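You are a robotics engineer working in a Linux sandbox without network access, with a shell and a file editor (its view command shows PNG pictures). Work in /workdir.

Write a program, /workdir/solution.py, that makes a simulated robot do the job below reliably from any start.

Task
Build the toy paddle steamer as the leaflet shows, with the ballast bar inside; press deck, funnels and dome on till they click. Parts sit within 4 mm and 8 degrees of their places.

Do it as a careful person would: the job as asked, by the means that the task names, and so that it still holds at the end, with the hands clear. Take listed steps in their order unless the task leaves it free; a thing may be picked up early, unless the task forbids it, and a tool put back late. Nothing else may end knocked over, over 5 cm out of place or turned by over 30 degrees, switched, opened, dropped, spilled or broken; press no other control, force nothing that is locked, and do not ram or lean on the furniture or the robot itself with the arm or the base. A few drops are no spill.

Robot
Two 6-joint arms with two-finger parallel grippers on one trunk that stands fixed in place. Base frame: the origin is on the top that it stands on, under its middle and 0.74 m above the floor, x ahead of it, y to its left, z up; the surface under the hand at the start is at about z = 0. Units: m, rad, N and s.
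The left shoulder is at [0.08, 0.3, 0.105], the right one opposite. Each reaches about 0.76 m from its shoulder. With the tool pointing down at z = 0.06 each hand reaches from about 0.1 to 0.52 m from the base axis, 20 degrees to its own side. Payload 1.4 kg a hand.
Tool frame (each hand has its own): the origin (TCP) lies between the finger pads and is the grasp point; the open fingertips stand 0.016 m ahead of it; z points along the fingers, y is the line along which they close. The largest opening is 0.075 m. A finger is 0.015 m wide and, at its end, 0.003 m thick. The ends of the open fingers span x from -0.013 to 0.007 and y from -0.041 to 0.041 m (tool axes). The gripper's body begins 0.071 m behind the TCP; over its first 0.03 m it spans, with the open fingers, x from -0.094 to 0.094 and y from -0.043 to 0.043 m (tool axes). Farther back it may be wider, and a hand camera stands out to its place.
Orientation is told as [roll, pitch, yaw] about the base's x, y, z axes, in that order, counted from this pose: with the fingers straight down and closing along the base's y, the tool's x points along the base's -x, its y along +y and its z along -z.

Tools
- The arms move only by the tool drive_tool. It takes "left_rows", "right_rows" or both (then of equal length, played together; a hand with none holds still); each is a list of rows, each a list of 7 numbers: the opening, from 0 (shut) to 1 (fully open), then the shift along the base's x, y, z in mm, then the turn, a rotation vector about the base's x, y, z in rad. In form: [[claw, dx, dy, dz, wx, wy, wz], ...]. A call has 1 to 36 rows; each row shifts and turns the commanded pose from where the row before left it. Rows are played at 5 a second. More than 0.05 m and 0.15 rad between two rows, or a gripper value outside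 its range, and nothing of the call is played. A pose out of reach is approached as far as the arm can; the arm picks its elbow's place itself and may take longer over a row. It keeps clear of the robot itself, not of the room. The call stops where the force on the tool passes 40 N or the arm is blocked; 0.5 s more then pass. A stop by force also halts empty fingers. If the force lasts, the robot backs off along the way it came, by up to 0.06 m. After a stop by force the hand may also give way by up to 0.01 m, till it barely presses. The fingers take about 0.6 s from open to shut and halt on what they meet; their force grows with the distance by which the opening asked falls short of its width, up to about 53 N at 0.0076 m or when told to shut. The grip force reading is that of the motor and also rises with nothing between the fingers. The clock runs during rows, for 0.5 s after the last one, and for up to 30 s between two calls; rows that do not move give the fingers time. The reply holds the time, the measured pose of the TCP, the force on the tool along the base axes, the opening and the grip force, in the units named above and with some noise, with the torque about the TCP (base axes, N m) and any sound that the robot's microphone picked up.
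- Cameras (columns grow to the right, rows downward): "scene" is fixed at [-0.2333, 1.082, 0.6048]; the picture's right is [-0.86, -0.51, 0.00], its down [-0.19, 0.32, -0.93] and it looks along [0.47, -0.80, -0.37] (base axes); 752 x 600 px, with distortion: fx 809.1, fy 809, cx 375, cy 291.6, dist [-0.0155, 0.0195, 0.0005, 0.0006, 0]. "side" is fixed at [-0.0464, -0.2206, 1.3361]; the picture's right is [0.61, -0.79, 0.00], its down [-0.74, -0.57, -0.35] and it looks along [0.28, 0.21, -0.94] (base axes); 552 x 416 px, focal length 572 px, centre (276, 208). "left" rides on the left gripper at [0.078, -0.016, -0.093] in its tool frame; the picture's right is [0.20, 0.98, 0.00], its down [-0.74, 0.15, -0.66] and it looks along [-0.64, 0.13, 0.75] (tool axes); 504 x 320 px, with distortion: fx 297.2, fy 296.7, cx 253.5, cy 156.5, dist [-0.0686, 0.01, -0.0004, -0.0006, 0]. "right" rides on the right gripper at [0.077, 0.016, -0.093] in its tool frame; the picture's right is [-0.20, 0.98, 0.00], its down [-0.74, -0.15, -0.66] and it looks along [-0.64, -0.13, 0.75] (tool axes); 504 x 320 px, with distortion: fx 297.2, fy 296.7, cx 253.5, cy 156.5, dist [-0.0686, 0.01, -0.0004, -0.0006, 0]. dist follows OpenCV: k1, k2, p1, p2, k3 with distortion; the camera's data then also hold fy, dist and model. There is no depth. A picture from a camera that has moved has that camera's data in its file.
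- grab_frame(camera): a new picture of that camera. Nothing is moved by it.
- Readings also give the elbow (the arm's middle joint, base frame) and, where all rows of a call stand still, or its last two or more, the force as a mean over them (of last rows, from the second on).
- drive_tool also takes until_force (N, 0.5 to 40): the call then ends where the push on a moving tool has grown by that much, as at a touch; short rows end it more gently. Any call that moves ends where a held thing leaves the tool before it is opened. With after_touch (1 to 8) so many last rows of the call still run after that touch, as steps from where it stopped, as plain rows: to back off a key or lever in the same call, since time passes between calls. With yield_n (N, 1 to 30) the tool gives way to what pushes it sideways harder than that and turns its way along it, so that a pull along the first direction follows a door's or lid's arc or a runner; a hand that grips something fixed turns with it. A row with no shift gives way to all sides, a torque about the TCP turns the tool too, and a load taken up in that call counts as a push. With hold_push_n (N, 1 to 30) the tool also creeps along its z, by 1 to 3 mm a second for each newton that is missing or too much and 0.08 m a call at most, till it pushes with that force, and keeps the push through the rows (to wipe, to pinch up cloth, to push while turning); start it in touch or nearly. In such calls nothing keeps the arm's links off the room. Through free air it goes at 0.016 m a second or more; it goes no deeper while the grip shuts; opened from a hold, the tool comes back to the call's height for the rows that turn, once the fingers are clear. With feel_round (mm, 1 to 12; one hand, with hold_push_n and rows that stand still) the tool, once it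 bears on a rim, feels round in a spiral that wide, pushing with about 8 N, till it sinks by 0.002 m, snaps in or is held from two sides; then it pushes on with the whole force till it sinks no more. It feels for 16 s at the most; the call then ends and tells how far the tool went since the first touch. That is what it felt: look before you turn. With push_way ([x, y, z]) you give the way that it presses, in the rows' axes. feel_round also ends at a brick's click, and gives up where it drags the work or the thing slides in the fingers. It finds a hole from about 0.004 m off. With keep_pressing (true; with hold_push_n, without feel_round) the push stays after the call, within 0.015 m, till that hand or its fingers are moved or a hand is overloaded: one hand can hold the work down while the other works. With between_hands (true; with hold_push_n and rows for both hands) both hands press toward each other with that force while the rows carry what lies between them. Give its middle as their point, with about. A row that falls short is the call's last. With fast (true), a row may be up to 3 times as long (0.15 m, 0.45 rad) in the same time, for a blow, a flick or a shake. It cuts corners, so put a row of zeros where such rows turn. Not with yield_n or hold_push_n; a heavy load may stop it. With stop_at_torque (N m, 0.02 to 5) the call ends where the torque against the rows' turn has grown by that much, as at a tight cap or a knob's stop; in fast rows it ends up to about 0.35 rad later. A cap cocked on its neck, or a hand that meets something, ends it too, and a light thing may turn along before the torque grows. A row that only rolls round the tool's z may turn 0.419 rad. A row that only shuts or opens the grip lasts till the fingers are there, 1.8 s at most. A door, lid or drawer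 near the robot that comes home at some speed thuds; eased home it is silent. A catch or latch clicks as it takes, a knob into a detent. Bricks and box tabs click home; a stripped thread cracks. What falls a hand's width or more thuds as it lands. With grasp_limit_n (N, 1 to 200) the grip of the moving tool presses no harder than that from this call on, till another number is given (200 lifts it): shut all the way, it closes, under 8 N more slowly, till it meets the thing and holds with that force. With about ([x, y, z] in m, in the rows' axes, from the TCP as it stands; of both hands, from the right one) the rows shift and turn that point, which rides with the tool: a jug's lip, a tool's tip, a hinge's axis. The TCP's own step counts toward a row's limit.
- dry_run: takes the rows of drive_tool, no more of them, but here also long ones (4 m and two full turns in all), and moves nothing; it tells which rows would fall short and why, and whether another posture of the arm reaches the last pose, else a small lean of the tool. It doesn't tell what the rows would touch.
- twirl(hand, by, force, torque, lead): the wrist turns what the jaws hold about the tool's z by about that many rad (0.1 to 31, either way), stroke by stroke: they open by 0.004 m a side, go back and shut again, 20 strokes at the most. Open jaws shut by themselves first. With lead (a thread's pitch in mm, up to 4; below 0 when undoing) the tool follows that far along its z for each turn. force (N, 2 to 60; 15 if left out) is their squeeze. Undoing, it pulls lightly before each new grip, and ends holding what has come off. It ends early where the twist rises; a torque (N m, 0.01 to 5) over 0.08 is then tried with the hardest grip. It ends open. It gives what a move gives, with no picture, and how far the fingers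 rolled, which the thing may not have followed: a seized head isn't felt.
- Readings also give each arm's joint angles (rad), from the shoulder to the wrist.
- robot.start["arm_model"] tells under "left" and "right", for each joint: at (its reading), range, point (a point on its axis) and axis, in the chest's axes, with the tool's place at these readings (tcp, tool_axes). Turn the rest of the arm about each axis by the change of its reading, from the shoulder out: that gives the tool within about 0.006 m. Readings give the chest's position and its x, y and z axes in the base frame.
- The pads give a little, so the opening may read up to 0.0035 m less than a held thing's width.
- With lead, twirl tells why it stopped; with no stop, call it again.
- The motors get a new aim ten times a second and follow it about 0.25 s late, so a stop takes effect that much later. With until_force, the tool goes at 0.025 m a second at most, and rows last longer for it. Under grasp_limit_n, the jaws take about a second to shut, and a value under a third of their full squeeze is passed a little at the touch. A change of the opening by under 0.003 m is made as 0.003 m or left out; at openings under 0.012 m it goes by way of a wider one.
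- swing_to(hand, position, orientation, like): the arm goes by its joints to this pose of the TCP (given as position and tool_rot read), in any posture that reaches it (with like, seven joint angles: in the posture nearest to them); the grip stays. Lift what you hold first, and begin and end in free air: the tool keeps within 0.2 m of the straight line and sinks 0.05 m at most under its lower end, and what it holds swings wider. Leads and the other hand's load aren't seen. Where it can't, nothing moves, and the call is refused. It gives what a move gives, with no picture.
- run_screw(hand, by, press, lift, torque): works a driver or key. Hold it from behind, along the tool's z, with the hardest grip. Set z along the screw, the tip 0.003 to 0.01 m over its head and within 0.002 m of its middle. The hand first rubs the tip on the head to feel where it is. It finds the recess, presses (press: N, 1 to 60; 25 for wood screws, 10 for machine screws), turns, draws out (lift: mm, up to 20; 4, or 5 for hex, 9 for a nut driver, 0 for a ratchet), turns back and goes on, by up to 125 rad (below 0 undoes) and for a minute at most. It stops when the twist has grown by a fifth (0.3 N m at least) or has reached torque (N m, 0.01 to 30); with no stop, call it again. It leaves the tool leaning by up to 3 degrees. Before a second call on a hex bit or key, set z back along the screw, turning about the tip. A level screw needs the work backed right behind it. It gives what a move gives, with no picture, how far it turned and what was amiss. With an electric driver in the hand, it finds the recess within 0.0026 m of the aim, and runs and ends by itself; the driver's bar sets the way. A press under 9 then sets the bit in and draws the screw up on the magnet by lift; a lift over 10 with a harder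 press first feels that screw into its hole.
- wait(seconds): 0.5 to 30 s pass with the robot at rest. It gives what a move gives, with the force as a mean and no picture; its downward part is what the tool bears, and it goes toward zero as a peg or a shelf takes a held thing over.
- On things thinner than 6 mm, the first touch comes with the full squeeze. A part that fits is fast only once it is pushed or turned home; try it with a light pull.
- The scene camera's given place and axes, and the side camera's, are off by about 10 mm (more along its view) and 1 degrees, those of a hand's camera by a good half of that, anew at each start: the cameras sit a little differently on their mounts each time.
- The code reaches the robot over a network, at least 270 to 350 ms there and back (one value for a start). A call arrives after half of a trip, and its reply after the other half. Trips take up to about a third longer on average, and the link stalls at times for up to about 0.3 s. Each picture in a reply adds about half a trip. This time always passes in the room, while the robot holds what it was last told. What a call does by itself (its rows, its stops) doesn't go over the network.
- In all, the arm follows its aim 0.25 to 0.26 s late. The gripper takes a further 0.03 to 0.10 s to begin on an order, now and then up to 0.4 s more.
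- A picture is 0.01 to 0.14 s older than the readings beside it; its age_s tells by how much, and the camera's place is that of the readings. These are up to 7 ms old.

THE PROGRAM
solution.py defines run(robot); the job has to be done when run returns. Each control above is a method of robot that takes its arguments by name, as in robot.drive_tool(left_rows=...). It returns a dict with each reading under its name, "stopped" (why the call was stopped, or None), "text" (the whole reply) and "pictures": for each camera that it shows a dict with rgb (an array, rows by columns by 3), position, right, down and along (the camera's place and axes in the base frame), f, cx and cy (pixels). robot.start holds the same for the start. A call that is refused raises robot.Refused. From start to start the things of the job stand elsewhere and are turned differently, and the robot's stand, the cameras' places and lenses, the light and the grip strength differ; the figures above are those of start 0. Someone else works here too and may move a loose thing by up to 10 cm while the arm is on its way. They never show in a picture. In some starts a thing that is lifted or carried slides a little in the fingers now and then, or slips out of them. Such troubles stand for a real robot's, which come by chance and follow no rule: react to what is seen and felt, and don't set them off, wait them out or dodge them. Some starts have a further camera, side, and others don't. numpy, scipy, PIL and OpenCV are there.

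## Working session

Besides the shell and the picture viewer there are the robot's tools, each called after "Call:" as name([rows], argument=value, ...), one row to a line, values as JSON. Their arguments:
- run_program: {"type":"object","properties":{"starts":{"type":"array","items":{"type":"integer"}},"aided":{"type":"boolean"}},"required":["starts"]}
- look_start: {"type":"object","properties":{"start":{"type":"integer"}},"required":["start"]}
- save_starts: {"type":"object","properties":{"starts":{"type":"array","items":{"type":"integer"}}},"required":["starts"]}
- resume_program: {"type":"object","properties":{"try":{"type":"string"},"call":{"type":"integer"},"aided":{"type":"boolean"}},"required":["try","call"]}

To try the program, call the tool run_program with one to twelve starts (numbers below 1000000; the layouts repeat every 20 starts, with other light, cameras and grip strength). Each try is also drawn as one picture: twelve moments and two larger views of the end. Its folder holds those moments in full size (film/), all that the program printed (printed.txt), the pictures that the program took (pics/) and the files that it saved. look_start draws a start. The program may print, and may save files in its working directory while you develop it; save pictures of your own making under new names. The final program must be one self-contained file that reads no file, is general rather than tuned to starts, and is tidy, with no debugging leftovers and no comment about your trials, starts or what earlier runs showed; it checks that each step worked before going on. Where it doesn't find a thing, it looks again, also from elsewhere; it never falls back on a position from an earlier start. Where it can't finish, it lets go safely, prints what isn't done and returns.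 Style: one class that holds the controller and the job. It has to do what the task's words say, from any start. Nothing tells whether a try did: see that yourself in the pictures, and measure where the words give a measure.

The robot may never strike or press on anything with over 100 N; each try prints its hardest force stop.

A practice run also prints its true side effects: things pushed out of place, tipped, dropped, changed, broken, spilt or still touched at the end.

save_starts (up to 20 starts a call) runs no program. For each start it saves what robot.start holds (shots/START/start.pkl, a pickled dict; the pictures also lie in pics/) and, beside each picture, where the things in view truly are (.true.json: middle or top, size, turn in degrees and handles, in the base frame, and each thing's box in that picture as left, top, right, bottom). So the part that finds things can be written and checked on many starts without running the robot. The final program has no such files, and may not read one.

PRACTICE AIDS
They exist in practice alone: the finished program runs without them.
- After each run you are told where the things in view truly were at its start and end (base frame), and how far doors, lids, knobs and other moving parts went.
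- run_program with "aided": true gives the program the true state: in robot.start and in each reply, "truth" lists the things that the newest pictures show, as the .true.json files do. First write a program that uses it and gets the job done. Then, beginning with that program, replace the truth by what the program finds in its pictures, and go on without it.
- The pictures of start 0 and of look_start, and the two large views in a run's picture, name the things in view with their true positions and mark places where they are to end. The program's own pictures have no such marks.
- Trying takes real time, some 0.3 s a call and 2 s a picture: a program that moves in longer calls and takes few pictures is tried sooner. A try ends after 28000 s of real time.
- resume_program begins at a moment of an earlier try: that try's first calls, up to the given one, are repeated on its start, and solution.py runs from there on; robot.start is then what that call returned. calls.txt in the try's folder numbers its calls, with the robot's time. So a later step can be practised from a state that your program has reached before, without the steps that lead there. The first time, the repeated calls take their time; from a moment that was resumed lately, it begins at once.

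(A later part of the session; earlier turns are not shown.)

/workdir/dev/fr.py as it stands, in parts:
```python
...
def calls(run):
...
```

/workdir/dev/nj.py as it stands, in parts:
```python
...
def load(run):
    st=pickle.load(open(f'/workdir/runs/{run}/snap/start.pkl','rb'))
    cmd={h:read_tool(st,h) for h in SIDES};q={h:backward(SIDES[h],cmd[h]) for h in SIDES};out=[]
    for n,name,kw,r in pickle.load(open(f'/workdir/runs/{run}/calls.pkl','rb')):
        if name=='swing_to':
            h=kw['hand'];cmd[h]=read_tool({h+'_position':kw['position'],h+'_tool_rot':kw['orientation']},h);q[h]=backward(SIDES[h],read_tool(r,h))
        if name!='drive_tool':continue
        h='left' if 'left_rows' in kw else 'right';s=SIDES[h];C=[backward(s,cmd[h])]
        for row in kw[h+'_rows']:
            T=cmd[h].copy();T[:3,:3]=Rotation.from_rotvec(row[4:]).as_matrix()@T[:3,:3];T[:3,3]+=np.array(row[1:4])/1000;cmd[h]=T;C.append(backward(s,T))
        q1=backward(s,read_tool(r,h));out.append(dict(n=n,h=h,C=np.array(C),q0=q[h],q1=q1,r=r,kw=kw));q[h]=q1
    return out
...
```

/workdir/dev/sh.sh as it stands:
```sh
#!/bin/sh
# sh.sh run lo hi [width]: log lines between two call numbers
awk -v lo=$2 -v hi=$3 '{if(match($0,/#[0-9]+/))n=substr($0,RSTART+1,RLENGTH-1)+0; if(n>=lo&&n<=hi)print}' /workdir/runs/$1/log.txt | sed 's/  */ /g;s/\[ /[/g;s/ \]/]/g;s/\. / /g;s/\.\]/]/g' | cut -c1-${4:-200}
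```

View /workdir/v/a.png

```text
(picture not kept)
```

```bash
cd /workdir; sh dev/sh.sh 021_start40 372 640 150 | grep -v "glide\|line_up\|^ look\|clear_off\|recognise\|> locate" | head -90
```

```text
 EXC enter right 0.0215 RuntimeError('the boat is not where it was')
> recover #372 t=898
 set_opening right 0 #374 F[5.2 7.6 3.4] w51.0 g51
 > check_boat #375 t=909
 > survey #383 t=928
 > find_parts #395 t=962
 > put_aside right #395 t=962
 > carry right #395 t=962
 > set_down right #396 t=973
 sink right #401x3 False left 25.2 F[-6.4 -2.3 5.2] w51.0
 > let_go right #401 t=981
 set_opening right 0.061 #403 F[1 1.8 -0.3] w61.0 g0
> mount roof #404 t=988
 examine roof #408x4 True [340.7 -195.3 19.4] y-180 t0 truth [340 -195 20] y-180 t0 est-true [0.7 -0.3 -0.6]
 plan roof #408 right cost 2.42 w52 tilt 20 stop None
 > pick_up roof #408 t=995
 set_opening right 0 #421 F[1.4 1.2 0.6] w51.0 g53
 > carry right deck #422 t=1025
 !! 423 stopped in row 8 (right hand): the held thing left the tool; the commanded pose is now the measured one ['heard: thud', 'stopped in row 8 (rig
 EXC drive right RuntimeError('the right arm stopped: stopped in row 8 (right hand): the held thing left the tool; the commanded pose is now the measu
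> recover #423 t=1028
 set_opening right 0 #425 F[-0.4 -0.7 0] w0.0 g29
 > fall_in_step right #426 t=1034
 > check_boat #427 t=1034
> mount roof #438 t=1070
 examine roof #442x4 True [359.8 -187.6 19.4] y-176 t0 truth [360 -187 20] y-177 t0 est-true [-0.2 -0.6 -0.6] [2s]
 plan roof #442 right cost 2.42 w52 tilt 20 stop None
 > pick_up roof #442 t=1079
 set_opening right 0 #454 F[-1.9 -0.5 -0.2] w51.0 g53
 > carry right deck #455 t=1107
 > enter right 0.0215 #456 t=1113
 EXC enter right 0.0215 RuntimeError('the boat is not where it was')
> recover #457 t=1113
 set_opening right 0 #459 F[8.2 9.6 4.7] w51.0 g53
 > check_boat #460 t=1124
> mount roof #468 t=1143
 > carry right deck #468 t=1143
 > enter right 0.0215 #470 t=1155
 EXC enter right 0.0215 RuntimeError('the boat is not where it was')
> recover #471 t=1155
 set_opening right 0 #473 F[6.8 9.6 3.6] w51.0 g54
 > check_boat #474 t=1166
 > survey #482 t=1185
 > find_parts #494 t=1219
 > put_aside right #494 t=1219
 > carry right #494 t=1219
 > set_down right #495 t=1230
 sink right #500x3 False left 27.6 F[-5.3 -4 5.6] w51.0
 > let_go right #500 t=1237
 set_opening right 0.061 #502 F[0.4 -0.1 0.2] w61.0 g0
> mount roof #503 t=1244
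 examine roof #507x4 True [342.4 -196.5 19.4] y180 t0 truth [342 -196 20] y180 t0 est-true [0.4 -0.5 -0.6]
 plan roof #507 right cost 3.14 w52 tilt 20 stop None
 > pick_up roof #507 t=1251
 set_opening right 0 #521 F[2 0.8 -0.3] w51.0 g52
 > carry right deck #522 t=1282
 > enter right 0.0215 #523 t=1288
 sink right 0.1105 #539x2 True left -3.3 F[-2.3 -2.3 -0.6] w51.0
 sink right 0.09273 #544x3 False left 2.1 F[-6 -7.5 0.6] w51.0
 foot_error roof #545 [-0.3 -0.1 3.6] turn [-26.9 -16 5.3] truth [342 86 89] y-89 t2 est-true [-0.7 -0.4 -0.3]
 > let_go right #545 t=1322
 set_opening right 0.061 #547 F[-1.4 -2.1 -1.4] w61.0 g0
 inspect roof right #551x3 None off [-0.2 0.3 0.9] 11 [341.4 85.4 87.6] y-88 t0 truth [342 86 88] y-89 t0 est-true [-0.6 -0.6 -0.4]
> mount rear funnel #551 t=1336
 examine rear funnel #556x5 True [455.7 182.1 20] y97 t90 truth [456 182 20] y97 t90 est-true [-0.3 0.1 0]
 plan rear funnel #556 left cost 6.24 w22 tilt 0 stop (array([444 , 232.1, 20]), np.float64(0.0)) [2s]
 > pick_up rear funnel #556 t=1348
 set_opening left 0 #570 F[-3.5 0.4 0.2] w20.7 g53
 > carry left #571 t=1381
 > set_down left #572 t=1387
 sink left #576x2 False left 30.7 F[1.5 2.8 11.9] w20.7
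 > let_go left #576 t=1392
 set_opening left 0.0307 #578 F[0.5 0.6 3.7] w30.5 g0
> mount rear funnel #579 t=1399
 examine rear funnel #583x4 True [443.7 254.7 20] y-176 t90 truth [445 254 20] y-176 t90 est-true [-1.3 0.7 -0]
 plan rear funnel #583 left cost 2.23 w22 tilt 40 stop None
 > pick_up rear funnel #583 t=1406
 set_opening left 0 #597 F[1.8 1.4 3.6] w20.7 g53
 > carry left deck #598 t=1440
 > enter left 0.0125 #600 t=1450
```

```bash
cd /workdir; sh dev/sh.sh 021_start40 570 578 170; sh dev/sh.sh 021_start40 600 680 190 | grep -v "clear_off\|> locate" | head -70
```

```text
 set_opening left 0 #570 F[-3.5 0.4 0.2] w20.7 g53
 glide left #571 miss [1.8 -0.2 6.2 1.3 -10.3 3.3] F[-6.4 0.3 -2.3] w20.7
 > carry left #571 t=1381
 > set_down left #572 t=1387
 look left #573 hull:0.67/6/233 wheel:0.65/1/60 funnel:0.86/13/106 | inhand [0.4 0 2.3] [-0.4 -27.9 4.6] off [-122.2 104.9 -82.2] 1596
 glide left #574 miss [-0.3 -1 -4.3 -26.8 -18.1 11.3] F[-4.6 -1.8 1.8] w20.7
 sink left #576x2 False left 30.7 F[1.5 2.8 11.9] w20.7
 > let_go left #576 t=1392
 set_opening left 0.0307 #578 F[0.5 0.6 3.7] w30.5 g0
 > enter left 0.0125 #600 t=1450
 look left #601 hull:0.90/1/95 deck:0.76/1/35 lifebu:0.71/0/29 barrel:0.83/1/24 roof:0.84/2/174 funnel:0.68/3/132 funnel:0.81/1/91 | inhand [-0.1 0.2 0.9] [2.6 0.9 3.7] off [5 -0.5 20.1] 61
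 line_up left #609x8 miss [-3 -1.5 -3 -38 -2.6 9.2]
 look left #610 hull:0.95/1/141 deck:0.80/0/24 lifebu:0.69/0/33 barrel:0.87/2/23 roof:0.69/2/97 funnel:0.67/3/133 funnel:0.81/1/94 | inhand [0.1 0.2 0.8] [2.1 3.8 3] off [2.4 -3.9 15.2] 45
 line_up left #618x8 miss [-2.1 -2.1 -3.9 -34.1 -13.4 5.4]
 look left #619 hull:0.91/2/140 deck:0.72/0/26 lifebu:0.66/0/38 barrel:0.89/1/22 roof:0.71/2/94 funnel:0.68/2/132 funnel:0.81/2/93 | inhand [0.1 0.2 0.8] [2.6 6.6 3.8] off [2.1 -2.6 15.2] 53
 line_up left #627x8 miss [-1.9 -2 -3.3 -34.3 -14.3 8.4]
 look left #628 hull:0.94/2/134 deck:0.68/0/22 lifebu:0.65/0/39 barrel:0.84/2/24 roof:0.71/0/94 funnel:0.70/2/135 funnel:0.83/0/96 | inhand [0.1 0.2 0.8] [1.8 7 2.6] off [2 -2.3 14.8] 47
 line_up left #636x8 miss [-1.4 -1.2 -4.2 -31.7 -15.1 9.1]
 look left #637 hull:0.93/1/133 deck:0.77/1/22 lifebu:0.70/1/39 barrel:0.92/1/25 roof:0.73/1/93 funnel:0.68/2/134 funnel:0.80/0/94 | inhand [0.1 0.2 0.8] [1.8 5.3 2.6] off [1.9 -2.1 14] 47
 line_up left #645x8 miss [-1.6 -1.5 -4.4 -29.2 -11.8 8.3]
 look left #646 hull:0.94/0/135 deck:0.75/1/20 lifebu:0.65/1/38 barrel:0.89/0/25 roof:0.75/1/94 funnel:0.68/2/135 funnel:0.84/1/96 | inhand [0 0.2 0.8] [1.4 5.6 2.1] off [2 -2.2 14.4] 45
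 sink left 0.1222 #649x3 False left 11.5 F[0.2 -1.7 10.4] w20.7
 look left #650 hull:0.89/11/97 deck:0.82/1/24 barrel:0.84/0/17 !cabin:0.08/0/15 roof:0.66/2/101 funnel:0.70/3/136 funnel:0.78/1/68 | inhand [-0.1 0.2 0.9] [1.7 0.1 2.5] off [17.9 4.6 22.2] 
 foot_error rear funnel #650 [24.5 3 14.1] turn [-87.9 -299.5 95.1] truth [346 106 131] y66 t18 est-true [-0.6 0.9 -1.5]
 EXC line_up left 0.002 RuntimeError('something is in the way of the left hand')
> recover #658 t=1569
 set_opening left 0 #659 F[-3.9 0.6 28] w20.7 g53
 > check_boat #661 t=1578
 look right #663 !hull:0.06/1/223 !wheel:0.11/0/19 !deck:0.02/2/59 !barrel:0.02/0/57 !cabin:0.02/0/19 !roof:0.03/0/102
 > survey #663 t=1584
 look right #665 
 look right #667 !hull:0.00/0/105 !deck:0.00/0/12 !barrel:0.01/0/39 !cabin:0.05/0/13 !roof:0.01/0/56
 look right #670 !hull:0.03/0/168 !deck:0.02/0/14 !barrel:0.01/0/47 !cabin:0.03/1/22 !roof:0.02/0/38
 look right #672 !hull:0.01/0/114 !deck:0.00/0/9
 look right #674 !hull:0.01/0/33
 recognise boat #675 0.16:-142t@326,79 [3s]
 find_boat #675 False [341.2 85.4 37.2] y-89 t0 truth [314 107 37] y-108 t0 est-true [27.2 -21.6 0.2] [4s]
 EXC check_boat RuntimeError('the boat is nowhere to be seen')
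> recover #675 t=1616
 set_opening left 0 #676 F[1.8 0.1 -1.7] w20.7 g53
 > check_boat #678 t=1624
 look right #680 !hull:0.05/0/238 !wheel:0.17/0/21 !deck:0.05/1/41 !barrel:0.01/0/60 !cabin:0.02/0/20 !roof:0.03/0/111
 > survey #680 t=1629
```

```bash
cd /workdir/dev; export OMP_NUM_THREADS=1; sed -i "s/q1=backward(s,read_tool(r,h))/q1=read_joints(r,h)/" nj.py; python nj.py 021_start40 598 661 | awk 'NR<=11 || NR>=45' | cut -c1-190; python -c "
import pickle,numpy as np
for c in pickle.load(open('../runs/021_start40/calls.pkl','rb')):
  if c[0] in (599,600,609,645,647,648,649,657,659,661): print(c[0],c[3]['left_joint angles'],c[3]['left_force'],c[3]['left_moment'],c[3]['left_position'])
"; python lk.py 021_start40 601 646 650 663
```

```text
598 l r10 lead0 [ -16    1   -3   38  -29  -57] max [ -17  -54  -84  119  -36  -33] moved [   6  -23  -39   69    2    2] end [ -24  -32  -45   50  -38  -35] d -2.9 -2.2 17.2
599 l r36 lead0 [ -24  -32  -45   50  -38  -35] max [  96 -162 -445  468 -382 2773] moved [  91 -111  233  202 -402 2758] end [   5   -6  -41   36   20   15] d -106.9 -135.5 94.1
600 l r4 lead0 [   5   -6  -41   36   20   15] max [   6    5  -29   18   20   15] moved [   1    7   19  -41   -4   11] end [   5   -2  -37   42   24    4] d 1.4 -0.6 -6.6
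602 l r7 lead0 [   5   -2  -37   42   24    4] max [ -20  -36  -32   31   72  -40] moved [ -10   -2   20  -18    7  -26] end [  -9  -34  -52   48   65  -14] d -1.9 3.6 -5.1
603 l r7 lead0 [  -9  -34  -52   48   65  -14] max [  10  -42  -52   47   66    0] moved [   6   -1    9   -4   -2    1] end [   3  -41  -60   51   68   -1] d -2.5 -1.8 -1.3
604 l r7 lead0 [   3  -41  -60   51   68   -1] max [ -15  -47  -63   54   73    0] moved [  -7  -10   -0    1    6    2] end [  -8  -38  -63   54   67   -1] d 0.9 2.2 1.8
605 l r7 lead0 [  -8  -38  -63   54   67   -1] max [   8  -43  -67   55   73    0] moved [   6   -0    2   -2    7   -1] end [   2  -43  -69   58   66    1] d -1.5 -1.2 -1.5
606 l r6 lead0 [   2  -43  -69   58   66    1] max [ -12  -49  -74   57   72    0] moved [  -6   -4   -2    0    3   -1] end [  -6  -44  -72   57   69    1] d 1.2 1.8 1.0
607 l r6 lead0 [  -6  -44  -72   57   69    1] max [   7  -45  -72   56   69   22] moved [   5   -4    1   -2    2   11] end [   2  -40  -73   59   68   11] d -0.4 -1.3 0.6
608 l r6 lead0 [   2  -40  -73   59   68   11] max [   0   -3  -73   57   70    0] moved [   0    3   -2   -6   -0   -0] end [  -0   -6  -71   64   70    1] d 1.2 -0.1 -0.6
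609 l r6 lead0 [  -0   -6  -71   64   70    1] max [   0  -45  -71   63   70    0] moved [   0   -3   -2    3    2   -1] end [   0  -42  -69   60   68    1] d 0.0 0.1 0.9
648 l r4 lead0 [   6    8  -33   27   73    0] max [   4   38  -23   19   48    0] moved [  -4   35   25  -20  -89   -0] end [   4    3  -26   21   86    0] d 1.2 -2.7 -0.3
649 l r4 lead0 [   4    3  -26   21   86    0] max [   3   49  -18   14   56    0] moved [   8   37    7  -14 -123    1] end [  -8   12   -8   15  119   -1] d 4.9 -5.4 8.2
651 l r8 lead0 [  -8   12   -8   15  119   -1] max [ -38  -74   52   -9   98  -38] moved [ -10  -39   61  -70  -35  -36] end [ -27  -35   -9   61  133   -2] d -7.1 3.0 2.9
652 l r8 lead0 [ -27  -35   -9   61  133   -2] max [ -37  -42   20    1  101    1] moved [  -5  -16   35  -62  -37   13] end [ -32  -26  -15   62  138  -13] d -0.7 1.1 2.3
653 l r8 lead0 [ -32  -26  -15   62  138  -13] max [ -40   -3   16    1  106    1] moved [ -14    3   21  -37  -49   13] end [ -26   -6   -5   37  156  -12] d 2.8 3.9 2.9
654 l r8 lead0 [ -26   -6   -5   37  156  -12] max [ -33   22   16    1  117    0] moved [ -10   13   25  -51  -44   21] end [ -23    9   -9   51  161  -21] d 2.3 3.2 -1.5
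655 l r9 lead0 [ -23    9   -9   51  161  -21] max [ -28  -38   16   -1  121    1] moved [  -6  -19   31  -70  -33   47] end [ -22  -18  -15   70  154  -47] d 0.5 2.2 4.0
656 l r9 lead0 [ -22  -18  -15   70  154  -47] max [   0   -3   19   -1  130    1] moved [  15   -5   39 -123  -66   86] end [ -16    2  -20  123  196  -87] d -0.6 -2.6 4.4
657 l r11 lead0 [ -16    2  -20  123  196  -87] max [ -37   20   34   61  140  -43] moved [ -17  -30   74 -218  -42  167] end [ -21   50  -40  218  182 -166] d 1.3 6.2 2.0
658 l r11 lead0 [ -21   50  -40  218  182 -166] max [ -10   36   41  110  145  -84] moved [   8  -37   91 -329   -3  274] end [  -8   62  -50  327  148 -273] d -0.2 -2.2 -0.7
659 l r2 lead0 [  -8   62  -50  327  148 -273] max [  -8   62  -50  327  148 -273] moved [   0   -1    4  -16   -0   11] end [  -8   63  -54  343  148 -284] d -0.1 0.0 -0.0
660 l r28 lead0 [  -8   63  -54  343  148 -284] max [-618 -457 -921 1289 1562 -1883] moved [-616 -425 -889 1289 1540 -1847] end [  -1  -31  -32   -1   22  -36] d -63.1 314.4 98.4
661 r r3 lead0 [   4  -12  -12    5  -14  -15] max [  19   20   24  -25  -13  -15] moved [   7    7    7   -6   -1   -4] end [  12   13   17  -19  -12  -11] d 2.5 0.6 -3.3
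599 [0.051, 0.288, 0.0, 1.915, 1.196, 0.585, 1.265] [1.1, 1.3, 2.6] [0.09, 0.03, -0.07] [0.3337, 0.1241, 0.1385]
600 [0.051, 0.295, 0.0, 1.934, 1.155, 0.581, 1.276] [1.1, 1.4, 3.3] [0.14, 0.03, -0.09] [0.3351, 0.1235, 0.1319]
609 [0.045, 0.274, 0.0, 1.958, 1.124, 0.606, 1.262] [1.1, 1.0, -3.7] [-0.1, -0.05, -0.01] [0.3321, 0.1268, 0.1277]
645 [0.047, 0.271, 0.0, 1.957, 1.114, 0.618, 1.269] [-2.3, -0.8, 0.6] [-0.03, -0.05, -0.03] [0.3339, 0.1273, 0.1268]
647 [0.042, 0.3, 0.0, 1.988, 1.087, 0.541, 1.271] [-0.9, 3.3, 7.0] [0.2, -0.02, -0.03] [0.3336, 0.1243, 0.1241]
648 [0.038, 0.335, 0.0, 2.014, 1.066, 0.452, 1.271] [0.2, 3.2, 7.9] [0.28, 0.05, -0.04] [0.3348, 0.1216, 0.1238]
649 [0.045, 0.372, 0.0, 2.023, 1.052, 0.33, 1.272] [0.2, -1.7, 10.4] [0.68, -0.06, -0.04] [0.3397, 0.1162, 0.132]
657 [-0.002, 0.286, 0.0, 2.295, 0.459, 0.023, 1.55] [-1.3, -0.1, 20.5] [1.72, 0.14, 0.02] [0.3382, 0.1332, 0.149]
659 [0.007, 0.244, 0.0, 2.389, 0.12, 0.019, 1.833] [-3.9, 0.6, 28.0] [2.77, 0.49, 0.41] [0.3379, 0.131, 0.1483]
661 [-0.606, -0.187, 0.0, 1.511, 1.365, 1.56, 0.019] [2.0, 0.7, -3.2] [-0.03, -0.15, 0.06] [0.2746, 0.4456, 0.2467]
601 hull:0.90/1/95 deck:0.76/1/35 lifebu:0.71/0/29 barrel:0.83/1/24 roof:0.84/2/174 funnel:0.68/3/132 funnel:0.81/1/91
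646 hull:0.94/0/135 deck:0.75/1/20 lifebu:0.65/1/38 barrel:0.89/0/25 roof:0.75/1/94 funnel:0.68/2/135 funnel:0.84/1/96
650 hull:0.89/11/97 deck:0.82/1/24 barrel:0.84/0/17 !cabin:0.08/0/15 roof:0.66/2/101 funnel:0.70/3/136 funnel:0.78/1/68
663 !hull:0.06/1/223 !wheel:0.11/0/19 !deck:0.02/2/59 !barrel:0.02/0/57 !cabin:0.02/0/19 !roof:0.03/0/102
```

View /workdir/v/a.png

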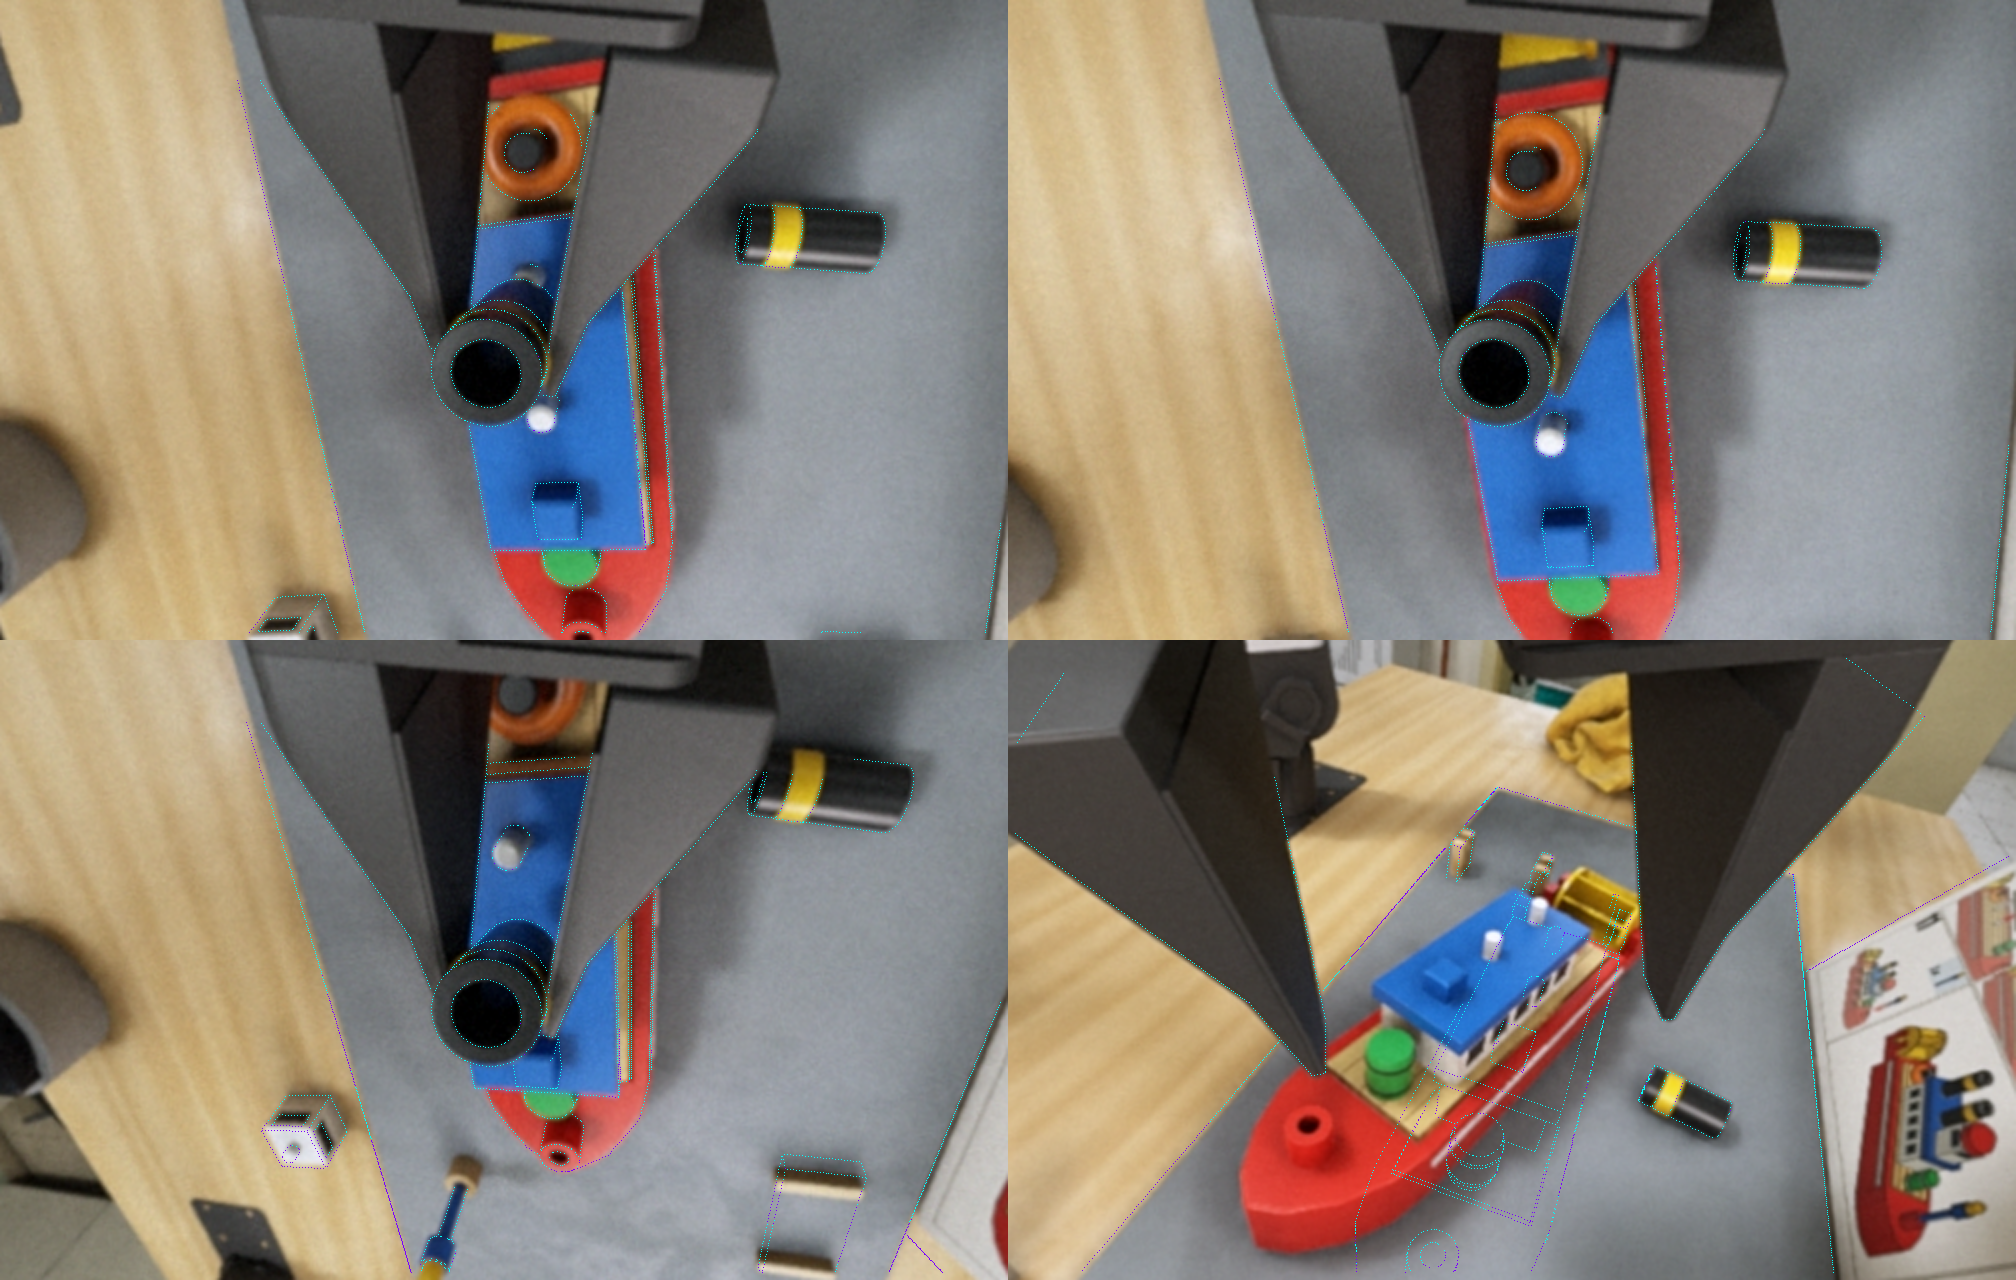

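```bash
cd /workdir/dev; export OMP_NUM_THREADS=1; python nj.py 021_start40 360 440 | grep " l " | cut -c1-150 | sed -n '3,4p;10,13p'; grep -h "!!" ../runs/021_start*/log.txt | grep -v "None \['heard: snap'\]" | cut -c1-330 | sed 's/stopped in row.*measured one/STOP/' | head -30
```

```text
366 l r23 lead0 [  -5   11  -16    9  -16  -13] max [ 935   95 -141   40  715 3647] moved [ 928   80 -120   25  695 3637] end [   6   16  -22   15   2
368 l r10 lead0 [   6   16  -22   15   20   11] max [-676  -36 -104   23 -693   70] moved [-675  -20  -88   11 -674   56] end [  -1  -17  -15   12  -1
382 l r10 lead0 [   5   20  -26   15   22   15] max [-679  -33 -109   23 -690   74] moved [-676  -18  -94   12 -665   65] end [  -3  -14  -15   10  -2
384 l r26 lead0 [  -3  -14  -15   10  -24   10] max [-590 -301  311   42  970 -3599] moved [-580 -287  298   27  949 -3579] end [ -10  -14   13   15  
386 l r10 lead0 [ -10  -14   13   15   21  -21] max [1055 -220  273  -64  243   45] moved [1052 -204  251  -38  220   63] end [   3  -16   22  -26   2
388 l r36 lead0 [   3  -16   22  -26   22  -17] max [-740  153 -404 -110 -864 3294] moved [-737  143 -386  -94 -853 3271] end [  -4    9  -17  -16  -1
   !! 423 STOP']
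   !! 837 None ['the left forearm leant on something, up to 39 N', 'hardest press of base, trunk or arm so far: 39 N']
   !! 838 None ['the left forearm leant on something, up to 41 N', 'hardest press of base, trunk or arm so far: 41 N']
   !! 839 STOP ['the left forearm leant on something, up to 47 N', 'hardest press of base, trunk or arm so far: 46 N', 'stops so far: 1', 'stopped in row 3 (left hand): the arm was blocked (forearm on something
   !! 840 None ['the left forearm leant on something, up to 11 N', 'hardest press of base, trunk or arm so far: 46 N', 'stops so far: 1']
   !! 841 None ['hardest press of base, trunk or arm so far: 46 N', 'stops so far: 1']
   !! 842 None ['hardest press of base, trunk or arm so far: 46 N', 'stops so far: 1']
   !! 526 STOP']
   !! 71 STOP']
   !! 95 STOP']
   !! 148 None ['the left forearm leant on something, up to 7 N']
   !! 151 None ['the left forearm leant on something, up to 10 N']
   !! 155 None ['the left forearm leant on something, up to 8 N']
   !! 156 None ['the left forearm leant on something, up to 7 N']
```

```bash
cd /workdir; sh dev/sh.sh 021_start43 222 420 175 | grep -v "glide\|^ look\|clear_off\|recognise\|> locate\|> let_go" | head -56
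```

```text
 inspect lifebuoy right #222x4 None off [0.2 -0.7 0.7] 15 [289.7 58.7 53.6] y-89 t1 truth [290 59 54] y-103 t0 est-true [-0.3 -0.3 -0.4]
> mount barrel #222 t=507
 examine barrel #226x4 True [159 -408.9 10.6] y-7 t90 truth [162 -409 10] y173 t90 est-true [-3 0.1 0.6] [3s]
 plan barrel #226 right cost 6.96 w20 tilt 10 stop (array([286 , -293 , 19.5]), np.float64(0.0)) [4s]
 > pick_up barrel #226 t=524
 line_up right 0.001 #233x2 miss [-0.6 -0.8 0.4 10.6 3 -4.2]
 set_opening right 0 #234 F[0.5 -0.8 0.3] w19.7 g45
 > carry right #235 t=550
 > set_down right #236 t=554
 sink right #241x3 False left 28.6 F[-4.2 0.6 9.3] w19.7
 set_opening right 0.0297 #243 F[0.7 0.1 1.2] w29.8 g0
> mount barrel #244 t=568
 examine barrel #248x4 True [282.1 -303.2 19.6] y179 t90 truth [284 -304 20] y-180 t90 est-true [-1.9 0.8 -0.4]
 plan barrel #248 right cost 3.86 w20 tilt 33 stop None
 > pick_up barrel #248 t=576
 line_up right 0.001 #255x2 miss [-0.4 0.5 0.4 -15.5 16 1.1]
 set_opening right 0 #256 F[-0.9 -1 1.1] w19.9 g45
 > carry right deck #257 t=598
 > enter right 0.0125 #258 t=605
 line_up right #267x8 miss [0.2 1.1 2.7 -3.7 9.5 -5.9]
 line_up right #271x3 miss [-0.5 0.1 -1.2 -12.6 3.6 4.5]
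 line_up right #274x2 miss [-0.2 -0 -0.4 -12.4 -3.7 2]
 line_up right #276 miss [-0.1 -0.1 -0.5 -11.8 -0.4 1.1]
 sink right 0.07564 #280x3 False left 4.7 F[-2.3 -4.6 3.1] w19.7
 foot_error barrel #281 [-3.8 4.8 1.7] turn [16.1 4 -11.3] truth [304 -80 74] y95 t179 est-true [-1.8 0.7 0.8]
 line_up right 0.002 #282 miss [0.3 0.3 0.7 1.7 0.2 -2]
 line_up right #286x3 miss [-0.4 0.2 0.4 -2.2 1.2 3.8]
 sink right 0.07559 #290x3 False left 5.4 F[-2.3 -4.5 3.3] w19.7
 foot_error barrel #291 [-3.7 3.2 1.8] turn [10.8 13.5 -12.2] truth [304 -80 74] y94 t179 est-true [-1.1 -0.8 0.8]
 line_up right 0.002 #292 miss [1.3 0.4 0.6 0.2 -8.9 -8.2]
 line_up right #297x4 miss [0.2 0.3 2.3 8.2 4.4 -2.2]
 sink right 0.07537 #302x4 False left 5.5 F[-1.7 -4 2.9] w19.7
 foot_error barrel #303 [-3 2.9 1.8] turn [9.8 13 -16.9] truth [304 -81 74] y94 t179 est-true [-1.4 -0.4 0.7]
 line_up right 0.002 #304 miss [0.9 0.1 -0.6 -6 -2.8 -5.3]
 line_up right #307x2 miss [0.3 -0.1 -0.1 -6.9 11.3 2]
 sink right 0.07533 #311x3 False left 5.5 F[-2.7 -3.2 3.5] w19.7
 foot_error barrel #312 [-3.6 2.1 1.8] turn [4.4 7.8 -6.7] truth [303 -80 74] y95 t179 est-true [-0.9 -0.9 0.8]
 line_up right 0.002 #313 miss [-0.3 -0.4 -1.3 -9 2.2 -2.5]
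 line_up right #315 miss [0.3 0.5 -0.1 -3 19.3 1.6]
 sink right 0.07531 #319x3 False left 5.5 F[-3.1 -4.4 3.6] w19.7
 foot_error barrel #320 [-3.2 1.4 1.7] turn [-4 9.3 -10.9] truth [302 -80 74] y94 t180 est-true [-0.6 -1.1 0.6]
 line_up right 0.002 #321 miss [-0 0.8 0.4 2.5 0.5 0.6]
 line_up right #323 miss [0 0 1.1 5.5 11.9 -1.6]
 sink right 0.07526 #327x3 False left 5.7 F[-3.3 -5.2 3.7] w19.7
 foot_error barrel #328 [-3.1 2.6 2] turn [6.2 14 -22.5] truth [304 -81 74] y93 t179 est-true [-0.7 -0.5 0.9]
 line_up right 0.002 #329 miss [0.4 0.2 -0.3 -4.9 -3.9 -4.2]
 line_up right #333x3 miss [0.9 0.3 1.3 -4.2 13.3 -3.6]
 line_up right #335 miss [0.3 0.7 1.3 -3.1 16 -0.4]
 sink right 0.07528 #339x3 False left 5.9 F[-3 -4.3 2.8] w19.7
 foot_error barrel #340 [-3 2.3 1.8] turn [2.9 6.8 -16.4] truth [304 -81 74] y94 t179 est-true [-1.2 -0.5 0.8]
 line_up right 0.002 #342x2 miss [0.9 -0.8 -2.1 -9.6 1.4 -7.4]
 line_up right #346x3 miss [0.6 0.5 0.5 -6.1 18.3 -1.6]
 line_up right #348 miss [0.5 0.2 0.5 -11 14.5 -2.3]
 sink right 0.07527 #352x3 False left 5.8 F[-2.3 -4.6 3.1] w19.7
 foot_error barrel #353 [-3 2.3 1.7] turn [2.5 2.7 -19.8] truth [304 -80 74] y93 t179 est-true [-1 -1.6 0.7]
 line_up right 0.002 #354 miss [0.4 1.8 0.3 6.8 1.4 3.8]
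```

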